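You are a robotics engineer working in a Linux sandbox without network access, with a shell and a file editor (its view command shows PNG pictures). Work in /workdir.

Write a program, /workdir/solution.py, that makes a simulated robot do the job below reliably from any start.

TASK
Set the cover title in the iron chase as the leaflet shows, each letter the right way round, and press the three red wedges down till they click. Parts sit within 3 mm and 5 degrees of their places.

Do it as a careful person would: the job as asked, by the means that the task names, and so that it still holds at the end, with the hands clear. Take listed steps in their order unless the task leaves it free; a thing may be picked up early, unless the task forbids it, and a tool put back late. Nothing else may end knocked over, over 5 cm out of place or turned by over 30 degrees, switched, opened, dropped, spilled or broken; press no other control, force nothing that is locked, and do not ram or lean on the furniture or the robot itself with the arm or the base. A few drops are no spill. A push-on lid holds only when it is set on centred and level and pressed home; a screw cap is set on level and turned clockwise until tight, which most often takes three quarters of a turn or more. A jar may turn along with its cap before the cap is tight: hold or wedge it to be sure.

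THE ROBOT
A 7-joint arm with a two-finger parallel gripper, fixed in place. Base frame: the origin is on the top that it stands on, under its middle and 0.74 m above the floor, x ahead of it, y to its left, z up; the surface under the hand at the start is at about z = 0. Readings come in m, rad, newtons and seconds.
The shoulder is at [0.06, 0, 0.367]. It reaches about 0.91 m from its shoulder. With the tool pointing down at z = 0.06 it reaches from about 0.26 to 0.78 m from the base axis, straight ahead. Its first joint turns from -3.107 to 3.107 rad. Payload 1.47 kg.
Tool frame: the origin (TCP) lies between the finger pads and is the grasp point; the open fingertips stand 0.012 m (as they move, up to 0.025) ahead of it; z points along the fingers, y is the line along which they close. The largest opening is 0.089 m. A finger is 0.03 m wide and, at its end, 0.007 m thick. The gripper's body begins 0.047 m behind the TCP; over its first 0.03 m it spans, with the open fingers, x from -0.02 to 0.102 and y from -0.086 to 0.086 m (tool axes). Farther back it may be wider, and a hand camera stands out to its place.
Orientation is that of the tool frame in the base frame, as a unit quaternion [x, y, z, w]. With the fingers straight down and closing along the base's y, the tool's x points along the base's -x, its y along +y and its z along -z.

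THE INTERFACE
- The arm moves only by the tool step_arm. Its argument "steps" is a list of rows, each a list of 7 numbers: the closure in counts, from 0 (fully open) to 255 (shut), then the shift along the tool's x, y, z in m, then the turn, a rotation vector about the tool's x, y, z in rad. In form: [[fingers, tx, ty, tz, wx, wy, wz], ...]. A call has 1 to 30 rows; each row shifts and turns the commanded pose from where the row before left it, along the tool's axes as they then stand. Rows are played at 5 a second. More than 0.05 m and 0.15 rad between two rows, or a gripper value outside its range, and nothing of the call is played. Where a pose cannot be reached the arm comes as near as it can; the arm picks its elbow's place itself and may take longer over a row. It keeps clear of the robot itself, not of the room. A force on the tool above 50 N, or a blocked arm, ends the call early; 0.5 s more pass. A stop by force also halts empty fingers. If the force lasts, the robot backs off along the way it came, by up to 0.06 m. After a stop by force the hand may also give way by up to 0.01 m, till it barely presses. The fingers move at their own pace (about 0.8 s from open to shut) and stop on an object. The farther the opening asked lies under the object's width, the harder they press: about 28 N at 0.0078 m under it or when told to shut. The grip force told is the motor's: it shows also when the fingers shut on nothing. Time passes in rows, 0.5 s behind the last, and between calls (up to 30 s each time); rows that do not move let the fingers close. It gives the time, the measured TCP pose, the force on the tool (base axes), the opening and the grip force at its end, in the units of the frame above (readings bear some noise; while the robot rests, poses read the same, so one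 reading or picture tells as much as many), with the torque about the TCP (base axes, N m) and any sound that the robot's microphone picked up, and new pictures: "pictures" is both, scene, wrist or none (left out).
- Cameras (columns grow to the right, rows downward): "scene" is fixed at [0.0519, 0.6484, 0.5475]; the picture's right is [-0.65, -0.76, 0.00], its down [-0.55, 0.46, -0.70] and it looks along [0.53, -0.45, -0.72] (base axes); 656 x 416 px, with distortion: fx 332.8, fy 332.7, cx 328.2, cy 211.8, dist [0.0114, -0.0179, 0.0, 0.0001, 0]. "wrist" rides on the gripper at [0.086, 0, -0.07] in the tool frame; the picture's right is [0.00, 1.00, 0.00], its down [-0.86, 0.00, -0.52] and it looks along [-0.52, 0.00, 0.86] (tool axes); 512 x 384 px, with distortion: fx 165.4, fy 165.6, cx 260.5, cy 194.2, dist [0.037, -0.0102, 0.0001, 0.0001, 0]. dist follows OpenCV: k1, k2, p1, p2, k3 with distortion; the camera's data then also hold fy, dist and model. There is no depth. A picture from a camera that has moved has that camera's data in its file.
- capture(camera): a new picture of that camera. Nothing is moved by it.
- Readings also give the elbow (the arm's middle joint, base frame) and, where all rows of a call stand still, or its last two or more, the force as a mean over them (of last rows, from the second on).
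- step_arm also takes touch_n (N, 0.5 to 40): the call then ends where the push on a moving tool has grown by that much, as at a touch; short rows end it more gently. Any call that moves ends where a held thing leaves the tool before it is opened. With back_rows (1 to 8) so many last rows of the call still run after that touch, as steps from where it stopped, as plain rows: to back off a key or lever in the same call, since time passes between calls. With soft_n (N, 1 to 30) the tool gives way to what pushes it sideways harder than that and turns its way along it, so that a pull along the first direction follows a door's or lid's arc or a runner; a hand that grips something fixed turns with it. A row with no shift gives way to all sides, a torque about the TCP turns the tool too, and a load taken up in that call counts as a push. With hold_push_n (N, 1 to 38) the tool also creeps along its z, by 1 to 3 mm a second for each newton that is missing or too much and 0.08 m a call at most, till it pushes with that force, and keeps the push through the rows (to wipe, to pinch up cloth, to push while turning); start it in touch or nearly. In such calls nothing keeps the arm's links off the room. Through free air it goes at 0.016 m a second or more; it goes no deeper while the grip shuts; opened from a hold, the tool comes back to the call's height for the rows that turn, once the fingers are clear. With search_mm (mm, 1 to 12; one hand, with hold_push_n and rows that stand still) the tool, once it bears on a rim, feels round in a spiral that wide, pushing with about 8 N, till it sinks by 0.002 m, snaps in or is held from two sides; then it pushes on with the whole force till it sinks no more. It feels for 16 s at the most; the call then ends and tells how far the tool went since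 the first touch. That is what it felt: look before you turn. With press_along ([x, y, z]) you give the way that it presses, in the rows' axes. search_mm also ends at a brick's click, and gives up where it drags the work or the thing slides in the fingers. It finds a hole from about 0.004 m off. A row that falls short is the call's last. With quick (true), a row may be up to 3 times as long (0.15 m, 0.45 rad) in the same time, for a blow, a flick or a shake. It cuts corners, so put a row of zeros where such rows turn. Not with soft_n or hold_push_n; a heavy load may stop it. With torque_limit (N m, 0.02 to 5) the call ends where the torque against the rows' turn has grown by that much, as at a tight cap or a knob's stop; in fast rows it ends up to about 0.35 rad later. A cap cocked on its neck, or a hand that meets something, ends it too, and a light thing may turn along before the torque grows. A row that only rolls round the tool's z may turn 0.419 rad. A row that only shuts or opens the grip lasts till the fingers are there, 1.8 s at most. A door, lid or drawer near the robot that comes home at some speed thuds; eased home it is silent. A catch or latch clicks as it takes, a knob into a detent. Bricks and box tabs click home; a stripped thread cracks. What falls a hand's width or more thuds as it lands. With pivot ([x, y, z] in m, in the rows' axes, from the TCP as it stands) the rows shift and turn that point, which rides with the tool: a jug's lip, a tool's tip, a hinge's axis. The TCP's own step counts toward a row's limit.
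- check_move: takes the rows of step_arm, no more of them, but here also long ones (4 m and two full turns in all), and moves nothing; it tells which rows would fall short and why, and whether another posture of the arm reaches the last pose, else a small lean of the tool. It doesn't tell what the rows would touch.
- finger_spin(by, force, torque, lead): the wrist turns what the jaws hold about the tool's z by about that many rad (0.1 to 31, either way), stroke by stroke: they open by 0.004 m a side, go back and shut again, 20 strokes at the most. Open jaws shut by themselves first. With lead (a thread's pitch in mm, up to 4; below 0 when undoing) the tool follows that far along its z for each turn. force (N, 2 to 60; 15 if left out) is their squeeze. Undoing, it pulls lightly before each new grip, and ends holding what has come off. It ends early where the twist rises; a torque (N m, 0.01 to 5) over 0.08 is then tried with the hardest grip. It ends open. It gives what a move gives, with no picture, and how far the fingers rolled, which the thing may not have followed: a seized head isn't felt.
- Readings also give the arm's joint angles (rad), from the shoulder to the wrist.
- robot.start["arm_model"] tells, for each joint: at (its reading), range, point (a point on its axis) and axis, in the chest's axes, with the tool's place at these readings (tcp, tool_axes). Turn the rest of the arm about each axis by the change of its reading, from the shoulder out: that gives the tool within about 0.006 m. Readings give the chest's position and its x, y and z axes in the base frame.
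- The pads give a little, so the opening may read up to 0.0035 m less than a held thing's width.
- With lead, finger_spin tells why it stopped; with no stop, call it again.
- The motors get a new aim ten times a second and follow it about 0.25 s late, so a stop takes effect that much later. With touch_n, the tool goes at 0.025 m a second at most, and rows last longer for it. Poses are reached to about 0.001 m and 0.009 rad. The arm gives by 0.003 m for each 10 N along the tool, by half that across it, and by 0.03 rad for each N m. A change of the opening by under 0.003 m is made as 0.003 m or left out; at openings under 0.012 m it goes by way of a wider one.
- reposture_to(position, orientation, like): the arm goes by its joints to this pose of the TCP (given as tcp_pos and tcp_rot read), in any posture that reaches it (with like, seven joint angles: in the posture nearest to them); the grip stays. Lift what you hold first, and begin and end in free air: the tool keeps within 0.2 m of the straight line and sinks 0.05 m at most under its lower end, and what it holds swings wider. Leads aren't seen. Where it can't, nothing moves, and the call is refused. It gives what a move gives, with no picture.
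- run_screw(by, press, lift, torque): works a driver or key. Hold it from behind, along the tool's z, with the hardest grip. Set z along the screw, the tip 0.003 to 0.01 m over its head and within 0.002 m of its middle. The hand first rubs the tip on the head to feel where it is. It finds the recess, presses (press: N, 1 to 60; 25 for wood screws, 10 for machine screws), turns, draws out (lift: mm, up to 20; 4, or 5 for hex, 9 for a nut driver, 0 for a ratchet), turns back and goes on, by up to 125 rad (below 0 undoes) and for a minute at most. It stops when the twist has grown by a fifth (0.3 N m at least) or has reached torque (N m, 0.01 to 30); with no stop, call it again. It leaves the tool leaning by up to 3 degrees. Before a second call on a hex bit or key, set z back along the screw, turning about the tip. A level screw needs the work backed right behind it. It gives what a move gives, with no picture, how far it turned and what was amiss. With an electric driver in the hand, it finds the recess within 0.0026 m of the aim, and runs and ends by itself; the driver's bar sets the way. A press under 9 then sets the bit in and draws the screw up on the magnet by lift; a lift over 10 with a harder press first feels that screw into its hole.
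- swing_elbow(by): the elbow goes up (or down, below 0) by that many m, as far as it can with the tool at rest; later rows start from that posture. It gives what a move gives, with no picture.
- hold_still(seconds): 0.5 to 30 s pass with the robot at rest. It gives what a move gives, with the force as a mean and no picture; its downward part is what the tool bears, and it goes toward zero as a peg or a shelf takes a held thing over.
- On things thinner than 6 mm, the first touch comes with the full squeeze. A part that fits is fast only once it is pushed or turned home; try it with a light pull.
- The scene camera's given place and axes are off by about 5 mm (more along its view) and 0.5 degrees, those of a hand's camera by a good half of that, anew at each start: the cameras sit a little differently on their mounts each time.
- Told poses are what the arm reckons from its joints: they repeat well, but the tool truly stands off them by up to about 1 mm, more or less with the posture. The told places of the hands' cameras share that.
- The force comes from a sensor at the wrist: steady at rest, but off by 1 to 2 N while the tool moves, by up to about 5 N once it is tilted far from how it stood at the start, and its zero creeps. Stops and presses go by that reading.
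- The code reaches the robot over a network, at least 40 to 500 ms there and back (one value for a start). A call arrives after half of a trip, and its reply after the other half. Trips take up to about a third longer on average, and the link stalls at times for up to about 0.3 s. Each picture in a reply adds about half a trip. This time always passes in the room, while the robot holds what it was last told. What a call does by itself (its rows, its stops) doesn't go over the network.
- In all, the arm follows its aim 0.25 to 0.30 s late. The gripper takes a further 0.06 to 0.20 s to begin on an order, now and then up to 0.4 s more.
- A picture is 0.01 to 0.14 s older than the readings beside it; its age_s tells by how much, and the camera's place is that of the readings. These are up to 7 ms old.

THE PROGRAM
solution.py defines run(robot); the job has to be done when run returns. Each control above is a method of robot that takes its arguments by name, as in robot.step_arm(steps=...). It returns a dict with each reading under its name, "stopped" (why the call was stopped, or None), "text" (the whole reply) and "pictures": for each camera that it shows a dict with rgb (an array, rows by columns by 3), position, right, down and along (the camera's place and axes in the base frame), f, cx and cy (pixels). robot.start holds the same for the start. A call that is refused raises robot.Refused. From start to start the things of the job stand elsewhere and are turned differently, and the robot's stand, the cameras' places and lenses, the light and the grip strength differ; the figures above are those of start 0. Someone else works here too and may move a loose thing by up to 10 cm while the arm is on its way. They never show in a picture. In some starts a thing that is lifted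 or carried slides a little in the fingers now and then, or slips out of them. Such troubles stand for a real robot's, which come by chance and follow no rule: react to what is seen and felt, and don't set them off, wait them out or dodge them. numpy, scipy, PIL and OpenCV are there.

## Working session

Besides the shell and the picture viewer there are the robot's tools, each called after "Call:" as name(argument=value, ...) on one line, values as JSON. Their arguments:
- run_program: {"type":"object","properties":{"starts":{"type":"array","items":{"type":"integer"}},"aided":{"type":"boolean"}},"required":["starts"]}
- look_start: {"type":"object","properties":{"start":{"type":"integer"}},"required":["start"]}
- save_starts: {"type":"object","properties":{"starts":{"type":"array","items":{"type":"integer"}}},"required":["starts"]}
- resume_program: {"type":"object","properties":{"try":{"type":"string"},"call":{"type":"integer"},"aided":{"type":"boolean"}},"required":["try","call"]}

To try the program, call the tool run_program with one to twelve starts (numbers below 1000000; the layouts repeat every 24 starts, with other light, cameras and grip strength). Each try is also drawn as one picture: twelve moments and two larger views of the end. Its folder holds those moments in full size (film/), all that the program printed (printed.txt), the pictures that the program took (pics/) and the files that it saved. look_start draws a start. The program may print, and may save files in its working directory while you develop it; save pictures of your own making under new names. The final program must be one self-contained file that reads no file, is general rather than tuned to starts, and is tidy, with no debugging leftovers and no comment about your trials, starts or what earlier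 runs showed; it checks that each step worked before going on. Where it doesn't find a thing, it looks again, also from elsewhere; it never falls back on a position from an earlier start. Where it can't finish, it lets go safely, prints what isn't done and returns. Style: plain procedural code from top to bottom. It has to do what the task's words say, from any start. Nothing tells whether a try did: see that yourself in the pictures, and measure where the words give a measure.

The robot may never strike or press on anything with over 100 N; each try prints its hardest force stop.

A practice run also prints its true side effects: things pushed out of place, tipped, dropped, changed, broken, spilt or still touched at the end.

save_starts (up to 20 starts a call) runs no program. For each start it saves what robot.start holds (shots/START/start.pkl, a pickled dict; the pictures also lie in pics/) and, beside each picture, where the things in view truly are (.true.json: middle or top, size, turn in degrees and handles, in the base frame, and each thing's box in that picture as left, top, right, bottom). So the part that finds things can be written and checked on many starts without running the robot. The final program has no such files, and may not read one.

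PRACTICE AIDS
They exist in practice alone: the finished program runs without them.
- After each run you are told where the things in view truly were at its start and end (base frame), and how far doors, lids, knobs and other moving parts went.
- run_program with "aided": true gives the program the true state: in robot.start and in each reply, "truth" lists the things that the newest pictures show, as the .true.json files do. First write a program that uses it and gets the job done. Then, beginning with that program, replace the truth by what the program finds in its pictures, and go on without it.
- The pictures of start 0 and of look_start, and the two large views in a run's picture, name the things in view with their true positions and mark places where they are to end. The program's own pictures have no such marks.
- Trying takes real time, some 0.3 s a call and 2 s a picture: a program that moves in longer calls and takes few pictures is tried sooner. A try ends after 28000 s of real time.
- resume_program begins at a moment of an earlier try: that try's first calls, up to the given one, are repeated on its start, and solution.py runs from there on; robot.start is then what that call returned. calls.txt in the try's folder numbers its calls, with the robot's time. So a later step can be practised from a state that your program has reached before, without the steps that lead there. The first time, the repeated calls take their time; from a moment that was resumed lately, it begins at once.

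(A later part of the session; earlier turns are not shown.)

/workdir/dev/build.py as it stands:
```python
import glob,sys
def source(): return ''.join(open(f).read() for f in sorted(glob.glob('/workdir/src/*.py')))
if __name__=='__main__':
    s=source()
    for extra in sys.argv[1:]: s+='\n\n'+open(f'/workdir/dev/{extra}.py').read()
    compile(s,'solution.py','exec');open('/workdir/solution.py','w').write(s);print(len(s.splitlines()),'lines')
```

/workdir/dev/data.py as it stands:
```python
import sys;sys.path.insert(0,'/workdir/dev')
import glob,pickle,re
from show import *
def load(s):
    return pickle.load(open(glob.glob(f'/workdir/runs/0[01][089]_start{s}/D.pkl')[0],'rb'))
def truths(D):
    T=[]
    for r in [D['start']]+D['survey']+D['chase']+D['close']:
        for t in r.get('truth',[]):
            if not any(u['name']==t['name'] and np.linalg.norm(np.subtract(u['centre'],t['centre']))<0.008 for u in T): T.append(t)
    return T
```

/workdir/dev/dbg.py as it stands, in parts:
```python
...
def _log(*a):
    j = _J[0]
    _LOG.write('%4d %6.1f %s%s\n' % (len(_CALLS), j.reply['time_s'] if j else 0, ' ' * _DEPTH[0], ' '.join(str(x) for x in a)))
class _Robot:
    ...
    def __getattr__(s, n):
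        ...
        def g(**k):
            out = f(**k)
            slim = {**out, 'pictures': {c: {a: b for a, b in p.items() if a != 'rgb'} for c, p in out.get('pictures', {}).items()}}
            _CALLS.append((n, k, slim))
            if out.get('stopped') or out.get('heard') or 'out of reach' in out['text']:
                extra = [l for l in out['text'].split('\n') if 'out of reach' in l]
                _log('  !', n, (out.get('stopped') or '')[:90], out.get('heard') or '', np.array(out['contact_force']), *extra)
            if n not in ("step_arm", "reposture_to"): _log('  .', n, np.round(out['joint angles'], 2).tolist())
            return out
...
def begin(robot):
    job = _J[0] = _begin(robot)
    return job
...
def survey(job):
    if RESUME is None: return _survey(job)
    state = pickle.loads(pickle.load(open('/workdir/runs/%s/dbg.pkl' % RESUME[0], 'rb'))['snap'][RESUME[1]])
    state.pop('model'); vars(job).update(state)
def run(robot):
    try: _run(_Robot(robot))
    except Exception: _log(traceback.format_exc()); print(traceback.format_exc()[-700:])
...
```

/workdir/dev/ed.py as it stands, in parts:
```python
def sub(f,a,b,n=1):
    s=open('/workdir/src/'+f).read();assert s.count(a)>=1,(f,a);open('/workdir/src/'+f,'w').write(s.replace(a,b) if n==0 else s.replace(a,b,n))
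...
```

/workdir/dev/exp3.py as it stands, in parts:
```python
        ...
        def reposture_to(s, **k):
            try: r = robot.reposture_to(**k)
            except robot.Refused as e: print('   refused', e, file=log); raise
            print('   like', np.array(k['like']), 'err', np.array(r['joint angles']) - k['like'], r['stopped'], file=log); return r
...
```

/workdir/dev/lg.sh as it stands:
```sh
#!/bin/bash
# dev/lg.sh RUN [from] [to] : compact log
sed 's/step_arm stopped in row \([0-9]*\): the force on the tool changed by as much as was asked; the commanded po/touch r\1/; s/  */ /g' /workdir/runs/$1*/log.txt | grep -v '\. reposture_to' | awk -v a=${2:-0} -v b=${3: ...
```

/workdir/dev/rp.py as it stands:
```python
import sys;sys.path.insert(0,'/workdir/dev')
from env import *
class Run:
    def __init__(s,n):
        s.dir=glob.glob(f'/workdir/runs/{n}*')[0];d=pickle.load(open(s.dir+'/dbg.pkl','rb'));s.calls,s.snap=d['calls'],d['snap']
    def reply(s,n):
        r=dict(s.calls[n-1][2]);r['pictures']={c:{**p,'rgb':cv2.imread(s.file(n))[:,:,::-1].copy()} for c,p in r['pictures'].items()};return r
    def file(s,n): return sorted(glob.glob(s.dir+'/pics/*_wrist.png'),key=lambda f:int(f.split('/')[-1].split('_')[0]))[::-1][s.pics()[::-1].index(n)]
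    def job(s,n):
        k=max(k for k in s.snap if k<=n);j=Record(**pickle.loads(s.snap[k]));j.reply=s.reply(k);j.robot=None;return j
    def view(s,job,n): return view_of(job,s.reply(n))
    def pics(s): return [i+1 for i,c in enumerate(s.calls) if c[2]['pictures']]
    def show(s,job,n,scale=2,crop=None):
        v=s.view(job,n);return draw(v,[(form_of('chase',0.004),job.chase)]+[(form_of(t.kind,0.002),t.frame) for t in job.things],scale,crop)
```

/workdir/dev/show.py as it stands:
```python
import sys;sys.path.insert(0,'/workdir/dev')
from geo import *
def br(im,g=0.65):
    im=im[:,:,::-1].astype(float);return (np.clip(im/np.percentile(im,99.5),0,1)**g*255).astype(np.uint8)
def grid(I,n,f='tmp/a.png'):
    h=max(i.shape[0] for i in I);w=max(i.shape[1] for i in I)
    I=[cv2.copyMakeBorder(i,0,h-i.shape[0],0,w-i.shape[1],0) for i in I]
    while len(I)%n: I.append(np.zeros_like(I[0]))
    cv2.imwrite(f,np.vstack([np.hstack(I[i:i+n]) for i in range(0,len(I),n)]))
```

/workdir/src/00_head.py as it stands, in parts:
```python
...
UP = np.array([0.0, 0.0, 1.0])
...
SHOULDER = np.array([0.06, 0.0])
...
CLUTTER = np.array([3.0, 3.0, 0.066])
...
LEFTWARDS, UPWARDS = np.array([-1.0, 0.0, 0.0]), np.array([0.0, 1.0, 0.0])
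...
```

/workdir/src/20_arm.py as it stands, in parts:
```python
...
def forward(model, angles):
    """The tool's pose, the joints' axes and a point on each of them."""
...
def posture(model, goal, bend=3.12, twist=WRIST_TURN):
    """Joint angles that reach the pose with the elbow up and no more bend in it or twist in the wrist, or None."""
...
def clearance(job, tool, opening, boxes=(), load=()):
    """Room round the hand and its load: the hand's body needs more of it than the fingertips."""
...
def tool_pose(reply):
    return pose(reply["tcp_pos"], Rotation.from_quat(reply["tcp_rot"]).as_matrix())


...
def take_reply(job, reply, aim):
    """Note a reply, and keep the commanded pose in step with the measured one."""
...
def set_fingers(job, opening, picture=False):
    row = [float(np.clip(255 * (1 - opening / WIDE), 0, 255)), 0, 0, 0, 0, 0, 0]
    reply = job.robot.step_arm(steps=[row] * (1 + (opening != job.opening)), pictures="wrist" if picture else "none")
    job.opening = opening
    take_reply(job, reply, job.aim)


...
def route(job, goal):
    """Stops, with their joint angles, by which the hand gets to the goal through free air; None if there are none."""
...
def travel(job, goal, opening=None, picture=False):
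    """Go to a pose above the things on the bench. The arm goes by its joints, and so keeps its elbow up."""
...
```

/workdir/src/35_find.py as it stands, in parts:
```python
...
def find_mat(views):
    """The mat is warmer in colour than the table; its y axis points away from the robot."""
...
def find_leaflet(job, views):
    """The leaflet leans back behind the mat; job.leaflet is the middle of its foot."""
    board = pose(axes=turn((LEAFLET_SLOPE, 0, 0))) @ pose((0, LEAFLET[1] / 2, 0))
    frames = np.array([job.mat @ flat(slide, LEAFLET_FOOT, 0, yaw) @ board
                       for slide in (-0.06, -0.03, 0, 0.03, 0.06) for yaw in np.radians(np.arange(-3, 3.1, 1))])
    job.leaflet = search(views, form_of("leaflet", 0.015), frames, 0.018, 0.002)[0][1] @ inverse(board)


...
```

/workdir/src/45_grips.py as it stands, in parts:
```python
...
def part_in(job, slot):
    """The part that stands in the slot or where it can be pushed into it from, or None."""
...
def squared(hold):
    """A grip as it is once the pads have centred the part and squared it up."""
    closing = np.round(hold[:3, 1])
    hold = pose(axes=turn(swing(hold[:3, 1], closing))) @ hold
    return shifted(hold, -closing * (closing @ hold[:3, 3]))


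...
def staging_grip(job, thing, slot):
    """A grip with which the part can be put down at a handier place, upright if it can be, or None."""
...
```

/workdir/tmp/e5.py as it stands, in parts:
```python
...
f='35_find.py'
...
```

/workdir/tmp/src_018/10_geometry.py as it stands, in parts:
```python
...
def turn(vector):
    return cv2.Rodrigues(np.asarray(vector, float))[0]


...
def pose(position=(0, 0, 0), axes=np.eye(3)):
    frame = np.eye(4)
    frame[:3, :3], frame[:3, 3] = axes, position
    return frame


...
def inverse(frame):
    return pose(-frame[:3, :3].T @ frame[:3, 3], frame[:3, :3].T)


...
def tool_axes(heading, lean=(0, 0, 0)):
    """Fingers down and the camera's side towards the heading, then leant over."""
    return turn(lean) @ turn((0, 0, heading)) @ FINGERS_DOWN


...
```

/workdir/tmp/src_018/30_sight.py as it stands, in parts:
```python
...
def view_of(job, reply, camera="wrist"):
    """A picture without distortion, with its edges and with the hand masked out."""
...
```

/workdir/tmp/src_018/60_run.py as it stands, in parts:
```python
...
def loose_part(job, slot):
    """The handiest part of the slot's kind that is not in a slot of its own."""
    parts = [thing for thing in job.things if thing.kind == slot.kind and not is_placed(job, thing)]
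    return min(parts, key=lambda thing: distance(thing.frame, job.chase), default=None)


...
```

```bash
cd /workdir; cat dev/exp3.py; python - <<'E'
import sys;sys.path.insert(0,'dev')
from ed import *
sub('dev/dbg.py',"""            out = f(**k)
""","""            try: out = f(**k)
            except s.Refused as e:
                _log('  ! REFUSED', n, str(e)[:260].replace('\\n', ' '), 'from', np.round(_J[0].reply['joint angles'], 2).tolist(), 'like', np.round(k.get('like', []), 2).tolist(), np.round(k.get('position', []), 3).tolist()); raise
""")
sub('dev/dbg.py',"""    state.pop('model'); vars(job).update(state)
""","""    state.pop('model'); vars(job).update(state)
    for s in job.slots: s.pushes = tuple(LEFTWARDS if p[0] else UPWARDS for p in s.pushes)
""")
E
cat dev/ed.py; python -c "
import pickle;s=pickle.load(open('/workdir/shots/0/start.pkl','rb'));print(s['arm_model'])"
```

```text
def run(robot):
    np.set_printoptions(precision=2, suppress=True, linewidth=200)
    job = begin(robot)
    scene = view_of(job, robot.start, "scene"); job.mat = find_mat([scene]); find_leaflet(job, [scene])
    rng = np.random.default_rng(1)
    log = open('log.txt', 'w', buffering=1)
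    class R:
        Refused = robot.Refused
        def step_arm(s, **k): return robot.step_arm(**k)
        def reposture_to(s, **k):
            try: r = robot.reposture_to(**k)
            except robot.Refused as e: print('   refused', e, file=log); raise
            print('   like', np.array(k['like']), 'err', np.array(r['joint angles']) - k['like'], r['stopped'], file=log); return r
    job.robot = R()
    n = 0
    while n < 40:
        b, r = rng.uniform(-0.4, 1.6), rng.choice([rng.uniform(0.19, 0.28), rng.uniform(0.2, 0.78)])
        p = np.r_[SHOULDER + r * np.array([np.cos(b), np.sin(b)]), 0.082]
        lean = rng.choice([0, 0, 0.5, 1.0]) * turn((0, 0, rng.uniform(0, 7)))[:, 0]
        goal = pose(p, tool_axes(b - rng.uniform(-2.6, 2.6), lean))
        if posture(job.model, goal) is None or clearance(job, goal, 0.04, [(pose(), CLUTTER)]) < 0.002: continue
        n += 1; t = job.reply['time_s']
        print(n, 'r %.2f lean %.1f' % (r, np.linalg.norm(lean)), file=log)
        try:
            travel(job, goal, 0.04)
            q = np.array(job.reply['joint angles'])
            down = shifted(goal, -0.02 * UP)
            if np.linalg.norm(lean) == 0 and clearance(job, down, 0.04) > 0.002: move(job, [leg(down, step=0.005), leg(goal, step=0.01)])
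            print('   t %.1f' % (job.reply['time_s'] - t), 'drift', np.array(job.reply['joint angles']) - q, file=log)
        except Trouble as e: print('   TROUBLE', e, file=log)
def sub(f,a,b,n=1):
    s=open('/workdir/src/'+f).read();assert s.count(a)>=1,(f,a);open('/workdir/src/'+f,'w').write(s.replace(a,b) if n==0 else s.replace(a,b,n))
def cut(f,a,b,new):
    s=open('/workdir/src/'+f).read();i=s.index(a);j=s.index(b,i) if b else len(s);open('/workdir/src/'+f,'w').write(s[:i]+new+s[j:])
{'at': [0.0836, 0.15324, 0.46199, 2.12476, -0.08727, 0.88157, -2.54225], 'range': [[-3.05433, 3.05433], [-2.02458, 2.05949], [-3.05433, 3.05433], [-0.05236, 3.15905], [-3.05433, 3.05433], [-1.65806, 3.10669], [-3.05433, 3.05433]], 'point': [[0.06, 0.0, 0.0], [0.06, 0.0, 0.0], [0.1046, 0.0037, 0.2896], [0.1489, 0.0309, 0.2824], [0.4119, 0.2015, 0.1241], [0.4119, 0.2015, 0.1241], [0.4747, 0.2443, 0.0271]], 'axis': [[0.0, 0.0, 1.0], [-0.0836, 0.9965, 0.0], [0.1522, 0.0128, 0.9883], [-0.5138, 0.8552, 0.0681], [0.6379, 0.4339, -0.6362], [-0.5619, 0.8272, 0.0008], [-0.0007, 0.0005, -1.0]], 'slides': [False, False, False, False, False, False, False], 'tcp': [0.4745, 0.2444, -0.1227], 'tool_axes': [[-1.0, 0.0026, 0.0007], [0.0026, 1.0, 0.0005], [-0.0007, 0.0005, -1.0]]}Traceback (most recent call last):
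  File "<stdin>", line 3, in <module>
  File "/workdir/dev/ed.py", line 2, in sub
    s=open('/workdir/src/'+f).read();assert s.count(a)>=1,(f,a);open('/workdir/src/'+f,'w').write(s.replace(a,b) if n==0 else s.replace(a,b,n))
      ~~~~^^^^^^^^^^^^^^^^^^^
FileNotFoundError: [Errno 2] No such file or directory: '/workdir/src/dev/dbg.py'
```

```bash
cd /workdir; PYTHONPATH=dev python - <<'E'
from ed import *
sub('../dev/dbg.py',"""            out = f(**k)
""","""            try: out = f(**k)
            except s.Refused as e:
                _log('  ! REFUSED', n, str(e)[:260].replace('\\n', ' '), 'from', np.round(_J[0].reply['joint angles'], 2).tolist(), 'like', np.round(k.get('like', []), 2).tolist(), np.round(k.get('position', []), 3).tolist()); raise
""")
sub('../dev/dbg.py',"""    state.pop('model'); vars(job).update(state)
""","""    state.pop('model'); vars(job).update(state)
    for s in job.slots: s.pushes = tuple(LEFTWARDS if p[0] else UPWARDS for p in s.pushes)
""")
E
cat > dev/exp4.py <<'E'
def run(robot):
    import pickle
    np.set_printoptions(precision=2, suppress=True, linewidth=200)
    job = begin(robot)
    scene = view_of(job, robot.start, "scene"); job.mat = find_mat([scene]); find_leaflet(job, [scene])
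    rng = np.random.default_rng(int(abs(robot.start['pictures']['scene']['position'][0]) * 1e5))
    log = open('log.txt', 'w', buffering=1); data = []
    def go(frame, angles):
        try:
            r = robot.reposture_to(position=frame[:3, 3].tolist(), like=angles.tolist(), orientation=Rotation.from_matrix(frame[:3, :3]).as_quat().tolist())
        except robot.Refused as e:
            return str(e)
        take_reply(job, r, tool_pose(r)); return None
    n = 0
    set_fingers(job, 0.03)
    while n < 110:
        b, r = rng.uniform(0.2, 1.0), rng.uniform(0.3, 0.62)
        p = np.r_[SHOULDER + r * np.array([np.cos(b), np.sin(b)]), 0.13]
        a, d = rng.choice([0.5, 0.8, 1.05, 1.05]), rng.uniform(0, 7)
        h = b - rng.uniform(-2.6, 2.6)
        goal = pose(p, tool_axes(h, a * turn((0, 0, d + b))[:, 0])); up = pose(p + 0.03 * UP, tool_axes(h))
        q, q0 = posture(job.model, goal), posture(job.model, up)
        if q is None or q0 is None or min(clearance(job, f, 0.04, [(pose(), CLUTTER)]) for f in (goal, up)) < 0.004: continue
        n += 1
        try: travel(job, up)
        except Trouble as e: print('  travel', e, file=log); continue
        e = go(goal, q)
        outward = goal[:3, 2] @ turn((0, 0, b))[:, :2]
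        print(n, 'r %.2f lean %.2f dir' % (r, a), outward, 'q', q, 'OK' if e is None else 'REFUSED ' + e[:200], '' if e else np.abs(np.array(job.reply['joint angles']) - q).max().round(2), file=log)
        data.append((goal, q, e, job.reply['joint angles']))
        if e is None:
            e = go(up, q0)
            if e: print('   back refused', e[:200], file=log)
    pickle.dump(data, open('data.pkl', 'wb'))
E
python dev/build.py exp4
```

```text
1967 lines
```

Call:
run_program(starts=[72,73])

```text
start 72: the program ran to its end; ended at 820 s after 330 calls; force stops 4, the hardest at 70 N; side effects: none; picture: runs/022_start72/film.png
truly, at the start (base frame, m): iron chase middle [0.314, 0.168, 0.014], turned -36.0 degrees; letter n block middle [0.495, 0.469, 0.015], turned 149.0 degrees; letter e block middle [0.203, 0.485, 0.018], turned 32.0 degrees; letter d block middle [0.47, 0.323, 0.018], turned -178.0 degrees; letter r block middle [0.382, 0.324, 0.018], turned -26.0 degrees; letter a block middle [0.403, 0.409, 0.018], turned -113.0 degrees; letter g block middle [0.219, 0.603, 0.018], turned 32.0 degrees; flower block middle [0.329, 0.441, 0.018], turned 68.0 degrees; letter y block middle [0.405, 0.629, 0.018], turned 2.0 degrees; letter r block middle [0.276, 0.608, 0.018], turned -20.0 degrees; letter a block middle [0.164, 0.553, 0.018], turned -27.0 degrees; letter i block middle [0.27, 0.312, 0.018], turned -99.0 degrees; letter d block middle [0.324, 0.652, 0.015], turned 41.0 degrees; flower block middle [0.251, 0.376, 0.018], turned -128.0 degrees; long bar middle [0.455, -0.238, 0.015], turned -170.0 degrees; long bar middle [0.277, -0.041, 0.015], turned 50.0 degrees
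truly, at the end (base frame, m): iron chase middle [0.314, 0.168, 0.014], turned -36.0 degrees; letter n block middle [0.495, 0.469, 0.015], turned 149.0 degrees; letter e block middle [0.203, 0.485, 0.018], turned 32.0 degrees; letter d block middle [0.47, 0.323, 0.018], turned -178.0 degrees; letter r block middle [0.382, 0.324, 0.018], turned -26.0 degrees; letter a block middle [0.403, 0.409, 0.018], turned -113.0 degrees; letter g block middle [0.219, 0.603, 0.018], turned 32.0 degrees; flower block middle [0.329, 0.441, 0.018], turned 68.0 degrees; letter y block middle [0.405, 0.629, 0.018], turned 2.0 degrees; letter r block middle [0.276, 0.608, 0.018], turned -20.0 degrees; letter a block middle [0.164, 0.553, 0.018], turned -27.0 degrees; letter i block middle [0.27, 0.312, 0.018], turned -99.0 degrees; letter d block middle [0.324, 0.652, 0.015], turned 41.0 degrees; flower block middle [0.251, 0.376, 0.018], turned -128.0 degrees; long bar middle [0.455, -0.238, 0.015], turned -170.0 degrees; long bar middle [0.277, -0.041, 0.015], turned 50.0 degrees

start 73: the program ran to its end; ended at 898 s after 331 calls; force stops 1, the hardest at 79 N; side effects: none; picture: runs/022_start73/film.png
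truly, at the start (base frame, m): iron chase middle [0.3, 0.29, 0.014], turned -90.0 degrees; letter n block middle [0.435, 0.345, 0.018], turned 64.0 degrees; letter e block middle [0.458, 0.48, 0.018], turned 25.0 degrees; letter d block middle [0.315, 0.728, 0.018], turned 16.0 degrees; letter r block middle [0.474, 0.535, 0.018], turned -140.0 degrees; letter a block middle [0.204, 0.68, 0.018], turned -110.0 degrees; letter g block middle [0.471, 0.586, 0.018], turned -177.0 degrees; flower block middle [0.421, 0.295, 0.018], turned 112.0 degrees; letter y block middle [0.131, 0.583, 0.011], turned 162.0 degrees; letter r block middle [0.366, 0.455, 0.018], turned 172.0 degrees; letter a block middle [0.192, 0.735, 0.018], turned -103.0 degrees; letter i block middle [0.287, 0.509, 0.018], turned 170.0 degrees; letter d block middle [0.226, 0.416, 0.018], turned -91.0 degrees; flower block middle [0.156, 0.628, 0.018], turned 11.0 degrees; long bar middle [0.442, 0.04, 0.015], turned -119.0 degrees; long bar middle [0.262, 0.07, 0.015], turned -113.0 degrees
truly, at the end (base frame, m): iron chase middle [0.3, 0.29, 0.014], turned -90.0 degrees; letter n block middle [0.435, 0.409, 0.018], turned 67.0 degrees; letter e block middle [0.458, 0.48, 0.018], turned 25.0 degrees; letter d block middle [0.315, 0.728, 0.018], turned 16.0 degrees; letter r block middle [0.474, 0.535, 0.018], turned -140.0 degrees; letter a block middle [0.204, 0.68, 0.018], turned -110.0 degrees; letter g block middle [0.471, 0.586, 0.018], turned -177.0 degrees; flower block middle [0.421, 0.295, 0.018], turned 112.0 degrees; letter y block middle [0.131, 0.583, 0.011], turned 162.0 degrees; letter r block middle [0.366, 0.455, 0.018], turned 172.0 degrees; letter a block middle [0.192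, 0.735, 0.018], turned -103.0 degrees; letter i block middle [0.287, 0.509, 0.018], turned 170.0 degrees; letter d block middle [0.226, 0.416, 0.018], turned -91.0 degrees; flower block middle [0.156, 0.628, 0.018], turned 11.0 degrees; long bar middle [0.442, 0.04, 0.015], turned -119.0 degrees; long bar middle [0.262, 0.07, 0.015], turned -113.0 degrees
```

```bash
cd /workdir; for s in 72 73; do echo == $s; grep -c OK runs/022_start$s/log.txt; grep -v "OK 0.0" runs/022_start$s/log.txt | cut -c1-300; grep -i -n "force\|stop" runs/022_start$s/calls.txt | head; done
```

```text
== 72
109
2 r 0.52 lean 1.05 dir [0.86 0.13] q [ 0.18  0.79  0.14  2.5  -0.23 -1.16  2.23] OK 1.44
8 r 0.33 lean 0.80 dir [0.59 0.41] q [ 0.53 -0.01 -0.05  2.88  2.03  0.64  0.22] OK 0.19
19 r 0.46 lean 1.05 dir [0.86 0.12] q [ 0.28  0.8  -0.16  2.67 -0.26 -1.39 -0.97] OK 1.39
23 r 0.31 lean 0.50 dir [ 0.46 -0.14] q [ 0.08  0.12  0.67  3.07  0.74 -0.56 -0.54] REFUSED it found no way there; nothing moved 
36 r 0.30 lean 0.80 dir [ 0.44 -0.57] q [ 1.18 -0.01  0.03  2.87 -1.56  0.76  0.23] OK 0.18
38 r 0.58 lean 1.05 dir [ 0.86 -0.15] q [ 1.02  0.85 -0.32  2.33  0.22 -0.99 -2.47] OK 1.39
40 r 0.33 lean 0.50 dir [0.   0.48] q [ 0.75  0.07  0.    2.64  0.8   0.71 -0.58] OK 0.15
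42 r 0.35 lean 0.80 dir [ 0.63 -0.34] q [ 0.86  0.    0.05  2.85 -2.21  0.6  -0.06] OK 0.2
73 r 0.36 lean 0.50 dir [ 0.4  -0.26] q [ 0.73  0.05  0.01  2.71 -1.77  0.25  2.38] OK 0.12
108 r 0.32 lean 0.50 dir [0.4  0.27] q [ 0.4  -0.08 -0.04  2.85  1.8   0.27 -0.61] OK 0.1
== 73
110
8 r 0.32 lean 0.50 dir [-0.    0.48] q [ 0.62  0.06  0.    2.66  0.79  0.72 -2.01] OK 0.18
55 r 0.37 lean 0.50 dir [ 0.32 -0.35] q [ 0.38  0.07  0.    2.68 -1.41  0.39  0.17] OK 0.14
59 r 0.47 lean 1.05 dir [0.84 0.22] q [ 0.04  0.78 -0.03  2.61 -0.45 -1.29  2.5 ] OK 1.36
```

```bash
cd /workdir; cat dev/env.py | head -30; cat > tmp/k1.py <<'E'
import sys;sys.path.insert(0,'/workdir/dev')
from env import *
np.set_printoptions(precision=3,suppress=True,linewidth=200)
class R: start=pickle.load(open('/workdir/shots/0/start.pkl','rb'))
job=begin(R)
for s in (72,73):
    for i,(goal,q,e,got) in enumerate(pickle.load(open(f'/workdir/runs/022_start{s}/data.pkl','rb'))):
        got=np.array(got)
        if q[5]<-0.6 or e:
            f,ax,pts=forward(job.model,got)
            print(i+1,e,'q',q,'got',got,'tcp',f[:3,3],'goal',goal[:3,3], 'j6',pts[5],'elbow',pts[3])
E
python tmp/k1.py; cat runs/022_start72/printed.txt | head; head -12 runs/022_start72/calls.txt
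```

```text
import sys;sys.path.insert(0,'/workdir/dev')
import data,build,glob,pickle,time
from show import br,grid
from data import load,truths
for _f in sorted(glob.glob('/workdir/src/*.py')): exec(compile(open(_f).read(),_f,'exec'))
np.set_printoptions(precision=2,suppress=True,linewidth=160)
def V(job,r):
    job.reply=r;job.tool=tool_pose(r);return view_of(job,r)
def tframe(t): return flat(*t['centre'],np.radians(t['yaw']))
def draw(view,items,scale=2,crop=None):
    im=cv2.resize(br(view.rgb),None,fx=scale,fy=scale,interpolation=cv2.INTER_CUBIC)
    for form,frame,*rest in items:
        P,pl,n,sh=trace(view,form,frame)
        for p in pl[sh>0.05]:
            q=(p+0.5+0.5j)*scale-0.5-0.5j
            if 0<=q.real<im.shape[1] and 0<=q.imag<im.shape[0]: cv2.circle(im,(int(q.real*8),int(q.imag*8)),6,(255,0,255),-1,cv2.LINE_AA,3)
        if rest:
            q=pixels(view,frame[:3,3])*scale
            if abs(q)<5000: cv2.putText(im,rest[0],(int(q.real)+15,int(q.imag)-15),0,0.55,(255,0,0),2)
    if crop is not None:
        c,h=crop;q=pixels(view,np.array(c))*scale
        return cv2.getRectSubPix(im,(h,h),(float(q.real),float(q.imag)))
    return im[:int(310*scale)]
MO=pickle.load(open('/workdir/tmp/mounts.pkl','rb'))
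def setup(s,calibrated=True):
    D=load(s);job=Record(mount=MO[s][0].copy() if calibrated else np.eye(4),chase=None,things=[])
    scene=view_of(job,D['start'],'scene');job.mat=D['mat'];job.leaflet=job.mat@pose((0,0.18,0))
    sv=[view_of(job,r) for r in D['survey']]
    return D,job,scene,sv
def tint(job,views):
2 None q [ 0.179  0.792  0.141  2.499 -0.235 -1.162  2.229] got [ 0.429  0.426 -0.01   2.176 -0.072  0.281  2.258] tcp [0.561 0.223 0.139] goal [0.532 0.222 0.13 ] j6 [0.436 0.168 0.358] elbow [0.214 0.07  0.612]
12 None q [ 0.837  0.824 -0.233  2.715 -0.395 -1.467 -0.666] got [ 0.806  0.812 -0.201  2.721 -0.389 -1.452 -0.693] tcp [0.357 0.313 0.13 ] goal [0.357 0.314 0.13 ] j6 [0.227 0.098 0.188] elbow [0.239 0.172 0.531]
19 None q [ 0.277  0.8   -0.163  2.671 -0.26  -1.391 -0.973] got [ 0.241  0.386 -0.04   2.421 -0.099 -0.005 -1.086] tcp [0.547 0.105 0.113] goal [0.503 0.112 0.13 ] j6 [0.398 0.069 0.321] elbow [0.215 0.036 0.619]
23 it found no way there; nothing moved q [ 0.077  0.115  0.666  3.069  0.736 -0.56  -0.537] got [ 0.328 -0.182  0.038  2.801  0.023  0.52  -0.182] tcp [0.353 0.112 0.16 ] goal [0.353 0.112 0.13 ] j6 [0.281 0.085 0.407] elbow [0.058 0.001 0.665]
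38 None q [ 1.023  0.851 -0.324  2.329  0.223 -0.99  -2.472] got [ 0.717  0.597 -0.082  1.927  0.024  0.405 -2.503] tcp [0.542 0.352 0.122] goal [0.535 0.328 0.13 ] j6 [0.435 0.283 0.346] elbow [0.22  0.133 0.58 ]
48 None q [ 0.421  0.506  0.123  2.843  0.23  -1.012  2.376] got [ 0.398  0.511  0.147  2.841  0.237 -1.019  2.36 ] tcp [0.443 0.174 0.13 ] goal [0.443 0.174 0.13 ] j6 [0.223 0.105 0.247] elbow [0.231 0.08  0.597]
61 None q [-0.189  0.573  0.406  2.642 -0.228 -0.761  0.296] got [-0.162  0.569  0.377  2.639 -0.248 -0.761  0.325] tcp [0.512 0.179 0.13 ] goal [0.512 0.178 0.13 ] j6 [0.314 0.065 0.25 ] elbow [ 0.26  -0.013  0.588]
68 None q [ 0.34   0.808 -0.211  2.671 -0.317 -1.406 -0.921] got [ 0.33   0.803 -0.199  2.674 -0.311 -1.398 -0.929] tcp [0.494 0.13  0.13 ] goal [0.494 0.13  0.13 ] j6 [0.271 0.014 0.188] elbow [0.297 0.07  0.534]
103 None q [ 1.155  0.838 -0.257  2.326  0.19  -1.009 -1.853] got [ 1.157  0.84  -0.26   2.327  0.187 -1.012 -1.845] tcp [0.455 0.422 0.13 ] goal [0.455 0.422 0.13 ] j6 [0.27  0.251 0.188] elbow [0.174 0.225 0.525]
107 None q [ 0.755  0.628  0.167  2.371 -0.035 -0.643  1.553] got [ 0.737  0.634  0.188  2.368 -0.024 -0.644  1.532] tcp [0.395 0.463 0.129] goal [0.395 0.463 0.13 ] j6 [0.265 0.273 0.247] elbow [0.213 0.152 0.573]
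25 None q [ 0.36   0.512  0.     2.748 -0.004 -0.918  1.121] got [ 0.325  0.511  0.044  2.749  0.021 -0.916  1.093] tcp [0.486 0.162 0.13 ] goal [0.486 0.161 0.13 ] j6 [0.27  0.083 0.248] elbow [0.239 0.063 0.597]
29 None q [ 0.475  0.786  0.074  2.637  0.215 -1.335  0.656] got [ 0.469  0.792  0.079  2.634  0.215 -1.342  0.651] tcp [0.488 0.2   0.13 ] goal [0.488 0.2   0.13 ] j6 [0.249 0.121 0.186] elbow [0.277 0.115 0.536]
32 None q [ 0.771  0.793  0.104  2.463 -0.116 -1.151 -1.798] got [ 0.77   0.792  0.105  2.463 -0.12  -1.147 -1.798] tcp [0.378 0.431 0.13 ] goal [0.379 0.43  0.13 ] j6 [0.239 0.221 0.188] elbow [0.232 0.175 0.536]
49 None q [ 0.945  0.784  0.078  2.617  0.324 -1.312  0.95 ] got [ 0.923  0.782  0.096  2.618  0.323 -1.311  0.939] tcp [0.373 0.358 0.13 ] goal [0.372 0.358 0.13 ] j6 [0.177 0.2   0.188] elbow [0.203 0.197 0.538]
59 None q [ 0.039  0.781 -0.032  2.613 -0.452 -1.285  2.5  ] got [ 0.216  0.368 -0.04   2.386 -0.133  0.072  2.395] tcp [0.555 0.094 0.123] goal [0.517 0.114 0.13 ] j6 [0.41  0.063 0.334] elbow [0.211 0.031 0.622]
68 None q [ 0.609  0.792  0.144  2.646  0.297 -1.359 -0.864] got [ 0.599  0.792  0.152  2.646  0.291 -1.36  -0.869] tcp [0.444 0.264 0.131] goal [0.444 0.262 0.13 ] j6 [0.215 0.158 0.188] elbow [0.258 0.145 0.536]
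96 None q [ 0.909  0.784  0.012  2.498 -0.018 -1.191  1.107] got [ 0.911  0.784  0.01   2.499 -0.017 -1.185  1.11 ] tcp [0.374 0.42  0.129] goal [0.374 0.42  0.13 ] j6 [0.225 0.217 0.187] elbow [0.209 0.193 0.538]
1 3.0 s step_arm
2 5.2 s reposture_to
3 7.2 s reposture_to
4 9.3 s reposture_to
5 15.5 s reposture_to
6 17.1 s reposture_to
7 18.4 s reposture_to
8 22.9 s reposture_to
9 25.2 s reposture_to
10 27.4 s reposture_to
11 29.9 s reposture_to
12 31.9 s reposture_to
```

```bash
cd /workdir; export OMP_NUM_THREADS=1 OPENBLAS_NUM_THREADS=1; cat > tmp/k2.py <<'E'
import sys;sys.path.insert(0,'/workdir/dev')
from rp import *
np.set_printoptions(precision=3,suppress=True,linewidth=200)
out=[]
for name,n,kind,took in (('021_start73',265,'Y',274),('021_start73',294,'Y',302),('021_start87',186,'G',194),('021_start87',440,'long bar',448),('021_start87',494,'long bar',502)):
    R=Run(name);job=R.job(n)
    slot=next(s for s in job.slots if s.kind==kind and part_in(job,s) is None)
    thing=loose_part(job,slot)
    g=staging_grip(job,thing,slot)
    job.reply=R.reply(took);job.aim=job.tool=tool_pose(job.reply);job.held=thing;job.hold=squared(g.hold);thing.frame=job.tool@inverse(job.hold)
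    stops=route(job,g.put.hover)
    print(name,n,'from',np.array(job.reply['joint angles']),job.aim[:3,3],job.aim[:3,2])
    for f,q in stops: print('   ->',q,f[:3,3],f[:3,2])
    for i in range(took,took+3):
        c=R.calls[i]
        if c[0]=='reposture_to': print('   real',np.array(c[1]['like']),np.array(c[1]['position']))
    out.append((name,job.aim,np.array(job.reply['joint angles']),stops))
pickle.dump(out,open('/workdir/tmp/refused.pkl','wb'))
R=Run('021_start72');job=R.job(50)
for i,(goal,q,e,got) in enumerate(pickle.load(open(f'/workdir/runs/022_start72/data.pkl','rb'))):
    if np.abs(got-q).max()>1 and not e: print(i+1,clearance(job,forward(job.model,np.array(got))[0],0.03))
E
python tmp/k2.py
```

```text
021_start73 265 from [ 1.628  0.871  0.019  1.515 -0.616  1.018 -0.892] [0.113 0.587 0.082] [ 0.487 -0.111 -0.866]
   -> [ 1.294  0.439 -0.052  2.17  -1.664  0.29   0.808] [0.236 0.515 0.132] [ 0.449  0.387 -0.805]
   -> [ 1.691  0.614 -0.405  2.551  0.169 -0.746 -0.302] [0.261 0.476 0.132] [ 0.415  0.605 -0.679]
   -> [ 1.314  0.981 -0.01   2.547  0.156 -1.427  0.077] [0.221 0.437 0.082] [ 0.374  0.781 -0.5  ]
   real [ 1.297  0.439 -0.051  2.171 -1.666  0.297  0.817] [0.236 0.515 0.132]
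   real [ 1.313  0.84  -0.007  1.527 -0.18   1.27  -0.266] [0.228 0.472 0.082]
021_start73 294 from [ 1.288  0.84   0.024  1.529 -0.202  1.276 -0.25 ] [0.228 0.471 0.082] [ 0.049 -0.498 -0.866]
   -> [ 1.207  0.363 -0.035  2.375 -0.804  0.156  0.537] [0.225 0.454 0.112] [ 0.226  0.218 -0.95 ]
   -> [ 1.237  0.86   0.02   2.624  0.077 -1.389  0.013] [0.222 0.436 0.112] [ 0.337  0.798 -0.5  ]
   -> [ 1.262  0.982 -0.005  2.55   0.075 -1.436  0.038] [0.222 0.436 0.082] [ 0.337  0.798 -0.5  ]
   real [ 1.212  0.364 -0.034  2.367 -0.846  0.176  0.599] [0.225 0.454 0.112]
   real [ 1.257  0.86   0.034  2.621  0.138 -1.387  0.023] [0.221 0.437 0.112]
021_start87 186 from [ 1.609  0.651  0.021  1.925 -0.791  0.799 -0.848] [0.115 0.52  0.082] [ 0.5   -0.025 -0.866]
   -> [ 1.215  0.163 -0.014  2.415 -1.735  0.332  0.785] [0.244 0.45  0.182] [ 0.5    0.396 -0.77 ]
   -> [ 0.815  0.992 -0.013  2.582 -0.177 -1.474 -0.073] [0.34  0.353 0.082] [ 0.464  0.731 -0.5  ]
   real [ 1.211  0.163 -0.014  2.415 -1.747  0.326  0.791] [0.244 0.45  0.182]
021_start87 440 from [-0.206  0.269  0.01   2.59   1.346  0.513  0.576] [ 0.42  -0.016  0.082] [ 0.228  0.446 -0.865]
   -> [ 0.682 -0.127 -0.056  2.715  2.325  0.447 -1.865] [0.381 0.268 0.211] [ 0.401  0.685 -0.609]
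   -> [ 0.991  0.52  -0.089  2.847 -0.129 -1.274  0.016] [0.308 0.364 0.187] [ 0.444  0.743 -0.5  ]
   real [0.748 0.555 0.021 2.088 0.726 0.794 0.707] [0.332 0.379 0.082]
021_start87 494 from [0.866 0.778 0.03  1.646 0.147 1.222 0.236] [0.333 0.392 0.082] [-0.42  -0.27  -0.866]
   -> [ 1.102  0.069 -0.051  2.474  2.243  0.115 -2.126] [0.316 0.371 0.19 ] [ 0.231  0.581 -0.781]
   -> [ 0.955  0.524 -0.13   2.836 -0.263 -1.271  0.009] [0.31  0.364 0.187] [ 0.397  0.77  -0.5  ]
   real [0.888 0.775 0.006 1.648 0.163 1.223 0.224] [0.331 0.392 0.082]
2 -0.022581603300077274
19 -0.023539012322651903
38 -0.00936737167896076
```

```bash
cd /workdir; dev/lg.sh 021_start76 | grep -B14 -A12 "robot's body" | cut -c1-170 | head -60; echo ------; dev/lg.sh 021_start75 | awk '/advance <long wedge>|advance <short wedge>/{f=1} f' | grep -v "chase \[" | head -150 | cut -c1-150
```

```text
 436 1116.7 refresh [0.1 0.1 0.1] [ 0.0 -0.4 -0.1]
 439 1125.8 took: opening 30.4 width 30.0 q [ 1.2 1.1 -0.0 1.2 -0.2 0.3 0.2]
 439 1125.8 put_down
 442 1131.3 in hand [ 0.4 -0.0 0.5] [ 0.1 -0.1 -0.1]
 443 1131.3 ! touch r15 [ 0.5 -0.5 -0.3]
 443 1135.5 lowered: off [ 0.2 -0.2 4.5] [-0.1 0.2 0.0] q [ 1.1 0.8 -0.0 2.6 0.0 -0.9 0.1]
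 445 1139.8 advance <*>
 445 1139.8 inspect [* [304.3 404.0 13.0] up[-1.0 0.0 -0.0] m0.71 r0.00]
 448 1145.7 refresh [-0.0 -0.4 1.1] [-0.5 -0.0 -0.0]
 448 1145.7 stage [* [305.2 404.7 13.0] up[-1.0 -0.0 0.0] m0.71 r0.00] <*>
 452 1153.2 refresh [ 0.3 -0.1 0.1] [0.0 0.0 0.0]
 455 1162.1 took: opening 30.0 width 30.0 q [ 1.0 0.8 0.0 1.5 -0.0 1.3 0.0]
 455 1162.1 put_down
 460 1171.2 in hand [-1.4 0.1 -1.7] [0.0 0.5 0.1]
 461 1171.2 ! step_arm [ 0.5 -0.6 -0.5] out of reach, approached as far as the arm can: row 2 (row 2: the arm would meet the robot's body; short by 0.004 m and 0.0 rad)
 461 1172.8 TROUBLE in lower : a pose is out of reach
 461 1172.8 recover
 461 1172.8 free_hand
 462 1172.8 . hold_still [1.12, 0.98, 0.01, 2.47, 0.03, -1.36, 0.0]
 463 1175.6 set_down_here
 463 1175.6 forget [* [290.1 463.9 64.3] m0.71 r0.00]
 464 1175.6 ! touch r27 [ 0.8 -0.6 0.1]
 466 1186.6 look_round
 471 1197.0 scan for ['*', '*'] found [* [289.9 465.1 17.6] m0.67 r0.94]
 471 1197.0 advance <*>
 471 1197.0 inspect [* [289.9 465.1 17.6] m0.67 r0.94]
 473 1200.6 refresh [-0.3 -0.2 -0.1] [ 0.0 -0.0 -0.2]
------
 538 1132.1 advance <short wedge>
 538 1132.1 inspect [short wedge [ 382.9 -133.6 15.8] m0.72 r0.00]
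 540 1137.5 refresh [ 0.3 -0.3 0.1] [ 0.0 -0.0 0.3]
 540 1137.5 set_in [short wedge [ 383.3 -133.6 15.9] m0.72 r0.00] <short wedge>
 543 1144.2 refresh [-0.1 0.3 0.2] [0.0 0.0 0.1]
 546 1151.3 took: opening 32.0 width 31.2 q [-0.4 0.2 -0.0 2.7 0.0 0.2 0.3]
 548 1154.7 in hand [-0.6 0.2 -0.5] [-0.1 0.9 -0.0]
 549 1154.7 ! touch r17 [ 0.3 -0.8 1.2]
 549 1158.8 lowered: off [-0.8 0.9 2.4] [-0.2 -0.2 -0.1] q [1.1 0.4 0.0 2.5 0.0 0.2 1.1]
 553 1164.8 form (2)
 553 1164.8 -> miss [ 0.2 -0.1 0.1] 0.1 deg things 23
 553 1164.8 advance <short wedge>
 553 1164.8 inspect [short wedge [ 322.4 -171.6 8.4] up[-0.0 1.0 0.3] m0.82 r0.00]
 555 1170.3 refresh [ 0.1 0.1 -0.3] [ 0.0 -0.6 -0.1]
 555 1170.3 stage [short wedge [ 322.6 -171.4 8.4] up[0.0 1.0 0.3] m0.82 r0.00] <short wedge>
 558 1177.5 refresh [-0.1 0.1 -0.0] [ 0.0 -0.1 -0.0]
 561 1185.0 took: opening 32.0 width 31.2 q [-0.5 0.1 -0.0 2.8 0.0 0.2 1.2]
 561 1185.0 put_down
 563 1187.2 in hand [-0.3 0.1 -0.6] [-0.0 -1.6 0.0]
 564 1187.2 ! touch r20 [ 0.2 -0.4 0.3]
 564 1192.0 lowered: off [-0.6 -0.3 1.0] [ 0.1 -0.4 -0.2] q [-0.2 0.4 -0.0 2.6 -0.1 0.1 1.3]
 566 1195.4 advance <short wedge>
 566 1195.4 inspect [short wedge [415.9 -85.5 14.2] up[0.0 1.0 0.3] m0.82 r0.00]
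 568 1198.0 refresh [-0.8 0.0 0.4] [0.0 0.5 0.1]
 568 1198.0 stage [short wedge [415.2 -85.9 14.4] up[-0.0 1.0 0.3] m0.82 r0.00] <short wedge>
 571 1202.6 refresh [ 0.1 -0.0 0.0] [ 0.0 -0.1 -0.0]
 574 1210.6 took: opening 32.0 width 31.2 q [-0.4 0.3 0.0 2.5 0.5 0.5 0.7]
 574 1210.6 put_down
 577 1219.6 in hand [-0.5 -0.0 -0.5] [-0.0 0.2 0.0]
 578 1219.6 ! touch r21 [-0.5 -1.1 0.0]
 578 1224.5 lowered: off [0.1 0.9 0.9] [ 0.0 0.2 -0.2] q [ 0.7 1.2 0.1 1.2 0.6 1.5 -2.6]
 580 1228.4 advance <short wedge>
 580 1228.4 inspect [short wedge [272.6 466.6 15.8] m0.82 r0.00]
 583 1232.8 refresh [ 0.8 -0.1 0.1] [-0.0 0.0 0.0]
 583 1232.8 set_in [short wedge [272.4 465.8 15.9] m0.82 r0.00] <short wedge>
 586 1239.9 refresh [ 0.0 -0.0 0.1] [-0.0 0.0 0.3]
 589 1247.2 took: opening 32.0 width 31.2 q [ 1.2 0.6 -0.0 2.1 0.0 0.5 1.2]
 591 1249.6 in hand [-0.1 0.2 -0.2] [-0.0 0.7 -0.1]
 592 1249.6 ! touch r15 [ 0.2 -0.5 0.3]
 592 1253.4 lowered: off [-0.4 0.4 1.9] [ 0.2 0.2 -0.1] q [1.0 0.3 0.0 2.7 0.1 0.1 1.0]
 596 1259.3 form (7)
 596 1259.3 -> miss [0.4 0.1 0.1] 0.3 deg things 23
 596 1259.3 advance <long wedge>
 596 1259.3 inspect [long wedge [ 266.0 -173.9 8.4] up[-0.0 1.0 0.3] m0.82 r0.00]
 598 1265.8 refresh [0.2 0.1 0.0] [0.0 0.2 0.1]
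 598 1265.8 stage [long wedge [ 266.2 -174.0 8.5] up[0.0 1.0 0.3] m0.82 r0.00] <long wedge>
 601 1272.3 refresh [-0.0 0.1 0.0] [0.0 0.0 0.0]
 604 1281.1 took: opening 50.0 width 49.2 q [-0.8 0.1 -0.1 2.8 0.5 0.5 0.5]
 604 1281.1 put_down
 605 1281.1 ! reposture_to the held thing left the tool; the commanded pose is now the measured one [-0.4 -0.6 -0.4]
 605 1283.5 TROUBLE in travel : the held thing left the tool; the commanded pose is now the measured one
 605 1283.5 recover
 605 1283.5 free_hand
 606 1283.5 . hold_still [-0.41, 0.12, 0.07, 2.86, -0.03, 0.03, 1.28]
 606 1284.8 forget [long wedge [371.1 -97.2 68.9] up[0.1 0.8 0.5] m0.82 r0.00]
 606 1284.8 look_round
 610 1292.5 scan for ['long wedge'] found [long wedge [ 377.8 -136.5 14.1] up[-0.0 1.0 0.3] m0.76 r0.00]
 610 1292.5 advance <long wedge>
 610 1292.5 inspect [long wedge [ 377.8 -136.5 14.1] up[-0.0 1.0 0.3] m0.76 r0.00]
 612 1295.2 refresh [ 0.5 -0.5 1.4] [-0.0 -1.5 -0.4]
 612 1295.2 stage [long wedge [ 377.9 -138.1 14.0] up[0.0 1.0 0.3] m0.76 r0.00] <long wedge>
 615 1301.2 refresh [-0.1 1.2 -2.3] [0.0 0.3 0.1]
 618 1309.5 took: opening 50.0 width 49.2 q [-0.5 0.2 -0.0 2.6 0.7 0.4 0.8]
 618 1309.5 put_down
 621 1316.0 in hand [-0.3 -0.0 -1.4] [ 0.1 1.1 -0.2]
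 622 1316.0 ! touch r19 [0.6 0.4 1.3]
 622 1320.6 lowered: off [-0.4 0.2 1.7] [-0.1 0.0 0.1] q [ 1.5 1.3 -0.0 1.0 -0.6 1.7 2.6]
 624 1324.2 advance <long wedge>
 624 1324.2 inspect [long wedge [271.4 467.6 15.8] m0.76 r0.00]
 627 1328.6 refresh [-0.8 6.1 0.1] [0.0 0.0 2.0]
 627 1328.6 set_in [long wedge [266.9 471.8 15.9] m0.76 r0.00] <long wedge>
 630 1335.5 refresh [-0.1 0.6 -0.0] [-0.0 -0.0 -0.5]
 633 1343.8 took: opening 50.0 width 49.2 q [ 1.1 0.6 0.1 2.1 -0.1 0.5 -1.1]
 635 1346.2 in hand [-0.1 0.0 -0.1] [-0.3 1.6 0.2]
 636 1346.2 ! touch r10 [ 0.4 -0.9 0.9]
 636 1349.1 lowered: off [-0.0 -0.3 12.0] [ 0.0 -0.1 -0.1] q [ 0.8 0.3 -0.0 2.7 -0.1 0.2 -0.8]
 639 1352.5 in hand [-0.0 0.0 -0.0] [ 0.0 1.5 -0.1]
 640 1352.5 ! touch r11 [ 0.1 -0.6 0.1]
 640 1355.4 lowered: off [-0.3 0.8 11.2] [-0.0 0.2 -0.0] q [ 0.8 0.3 -0.0 2.7 -0.1 0.2 -0.7]
 643 1358.7 in hand [ 0.1 -0.0 0.0] [-0.2 1.6 0.2]
 644 1358.7 ! touch r11 [ 0.2 -0.2 0.2]
 644 1361.6 lowered: off [ 0.5 -0.2 11.7] [-0.1 -0.2 -0.2] q [ 0.8 0.3 -0.1 2.7 -0.2 0.2 -0.6]
 645 1363.2 TROUBLE in set_in : the long wedge does not go into its place
 645 1363.2 recover
 645 1363.2 free_hand
 646 1363.2 . hold_still [0.8, 0.17, -0.04, 2.71, -0.16, 0.33, -0.67]
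 647 1366.0 set_down_here
 647 1366.0 forget [long wedge [272.6 466.7 57.1] m0.76 r0.00]
 648 1366.0 ! touch r23 [ 0.1 -1.1 0.9]
 650 1374.3 look_round
 654 1378.8 scan for ['long wedge'] found [long wedge [272.2 464.9 14.3] up[0.0 1.0 0.3] m0.89 r0.00]
 654 1378.8 advance <long wedge>
 654 1378.8 inspect [long wedge [272.2 464.9 14.3] up[0.0 1.0 0.3] m0.89 r0.00]
 656 1381.2 refresh [0.1 0.0 0.1] [ 0.0 -0.1 -0.0]
 656 1381.2 stage [long wedge [272.3 464.8 14.4] up[-0.0 1.0 0.3] m0.89 r0.00] <long wedge>
 659 1387.8 refresh [-0.0 0.2 0.0] [ 0.0 -0.0 -0.0]
 662 1396.3 took: opening 50.0 width 49.2 q [1.1 0.5 0.0 2.2 0.7 0.3 1.7]
 662 1396.3 put_down
 665 1402.8 TROUBLE in travel : there is no free way for the hand
 665 1402.8 recover
 665 1402.8 free_hand
 666 1402.8 . hold_still [1.15, 0.18, -0.14, 2.17, 0.38, 0.68, 1.94]
 667 1406.5 set_down_here
 667 1406.5 forget [long wedge [271.9 466.9 61.1] up[0.0 1.0 0.3] m0.89 r0.00]
 668 1406.5 ! touch r26 [ 0.5 -0.9 0.3]
 670 1415.6 look_round
 674 1423.0 scan for ['long wedge'] found [long wedge [269.8 466.0 14.4] up[-0.0 1.0 0.3] m0.86 r0.00]
 674 1423.0 advance <long wedge>
 674 1423.0 inspect [long wedge [269.8 466.0 14.4] up[-0.0 1.0 0.3] m0.86 r0.00]
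 676 1425.5 refresh [-0.0 -0.1 0.3] [0.0 0.2 0.1]
 676 1425.5 stage [long wedge [270.0 465.9 14.4] up[0.0 1.0 0.3] m0.86 r0.00] <long wedge>
 680 1431.5 refresh [ 0.0 -0.0 0.2] [0.0 0.0 0.0]
 683 1439.4 took: opening 50.0 width 49.2 q [ 0.8 0.9 0.1 1.6 0.6 1.3 -2.5]
 683 1439.4 put_down
 686 1444.1 in hand [ 0.6 -0.2 -0.4] [ 0.1 1.3 -0.0]
 687 1444.1 ! touch r20 [0.2 0.1 0.9]
 687 1448.7 lowered: off [-0.3 -0.2 0.4] [ 0.0 -0.0 -0.1] q [ 1.4 0.7 -0.1 2.0 -1.0 0.6 -0.8]
 689 1452.6 advance <long wedge>
 689 1452.6 inspect [long wedge [271.5 466.8 15.8] m0.86 r0.00]
 691 1456.2 refresh [-0.0 -0.7 0.1] [ 0.0 -0.0 -0.0]
 691 1456.2 set_in [long wedge [272.2 466.7 15.9] m0.86 r0.00] <long wedge>
 694 1463.6 refresh [-0.1 0.0 0.1] [ 0.0 0.0 -0.1]
 697 1471.6 took: opening 50.0 width 49.2 q [ 1.2 0.6 -0.0 2.1 0.0 0.5 1.3]
 699 1475.6 in hand [ 1.8 -0.0 -1.2] [-0.1 -8.7 -0.0]
 700 1475.6 ! touch r14 [-0.3 1.7 0.9]
 700 1479.2 lowered: off [-1.7 1.0 5.4] [ 0.4 -0.3 -0.1] q [ 0.3 0.4 0.4 2.8 0.3 -0.1 -1.2]
 703 1483.5 in hand [ 0.3 -0.2 -1.0] [ 0.2 -4.2 -0.1]
 704 1483.5 ! touch r14 [ 0.0 -0.4 1.0]
 704 1487.0 lowered: off [-1.0 -0.0 8.1] [0.2 0.2 0.2] q [ 0.5 0.4 0.3 2.6 1.6 0.0 -2.4]
 707 1490.7 in hand [ 0.6 -0.1 -1.0] [-0.1 -1.5 0.5]
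 708 1490.7 ! touch r13 [-0.4 1.2 1.2]
 708 1494.0 lowered: off [-1.6 0.2 9.8] [ 0.1 0.0 -0.3] q [ 0.7 0.3 0.1 2.6 1.7 0.1 -2.5]
 709 1495.6 TROUBLE in set_in : the long wedge does not go into its place
 709 1495.6 recover
 709 1495.6 free_hand
 710 1495.6 . hold_still [0.72, 0.18, 0.11, 2.74, 1.36, 0.15, -2.11]
 711 1499.1 set_down_here
 711 1499.1 forget [long wedge [271.2 467.0 63.9] m0.86 r0.00]
 712 1499.1 ! touch r24 [ 0.0 -1.0 0.6]
 714 1507.8 look_round
 718 1513.3 scan for ['long wedge'] found [long wedge [270.9 464.9 14.4] up[0.0 1.0 0.3] m0.79 r0.00]
 718 1513.3 advance <long wedge>
 718 1513.3 inspect [long wedge [270.9 464.9 14.4] up[0.0 1.0 0.3] m0.79 r0.00]
 720 1515.7 refresh [ 0.7 2.6 -0.6] [ 6.6 -0.5 0.2]
 720 1515.7 stage [long wedge [271.8 466.0 16.7] up[0.0 1.0 0.1] m0.79 r0.00] <long wedge>
 724 1523.6 TROUBLE in travel : there is no free way for the hand
 724 1523.6 recover
 724 1523.6 free_hand
 725 1523.6 . hold_still [0.99, 0.11, 0.02, 2.22, -0.0, 0.81, -1.13]
 725 1525.3 advance <long wedge>
```

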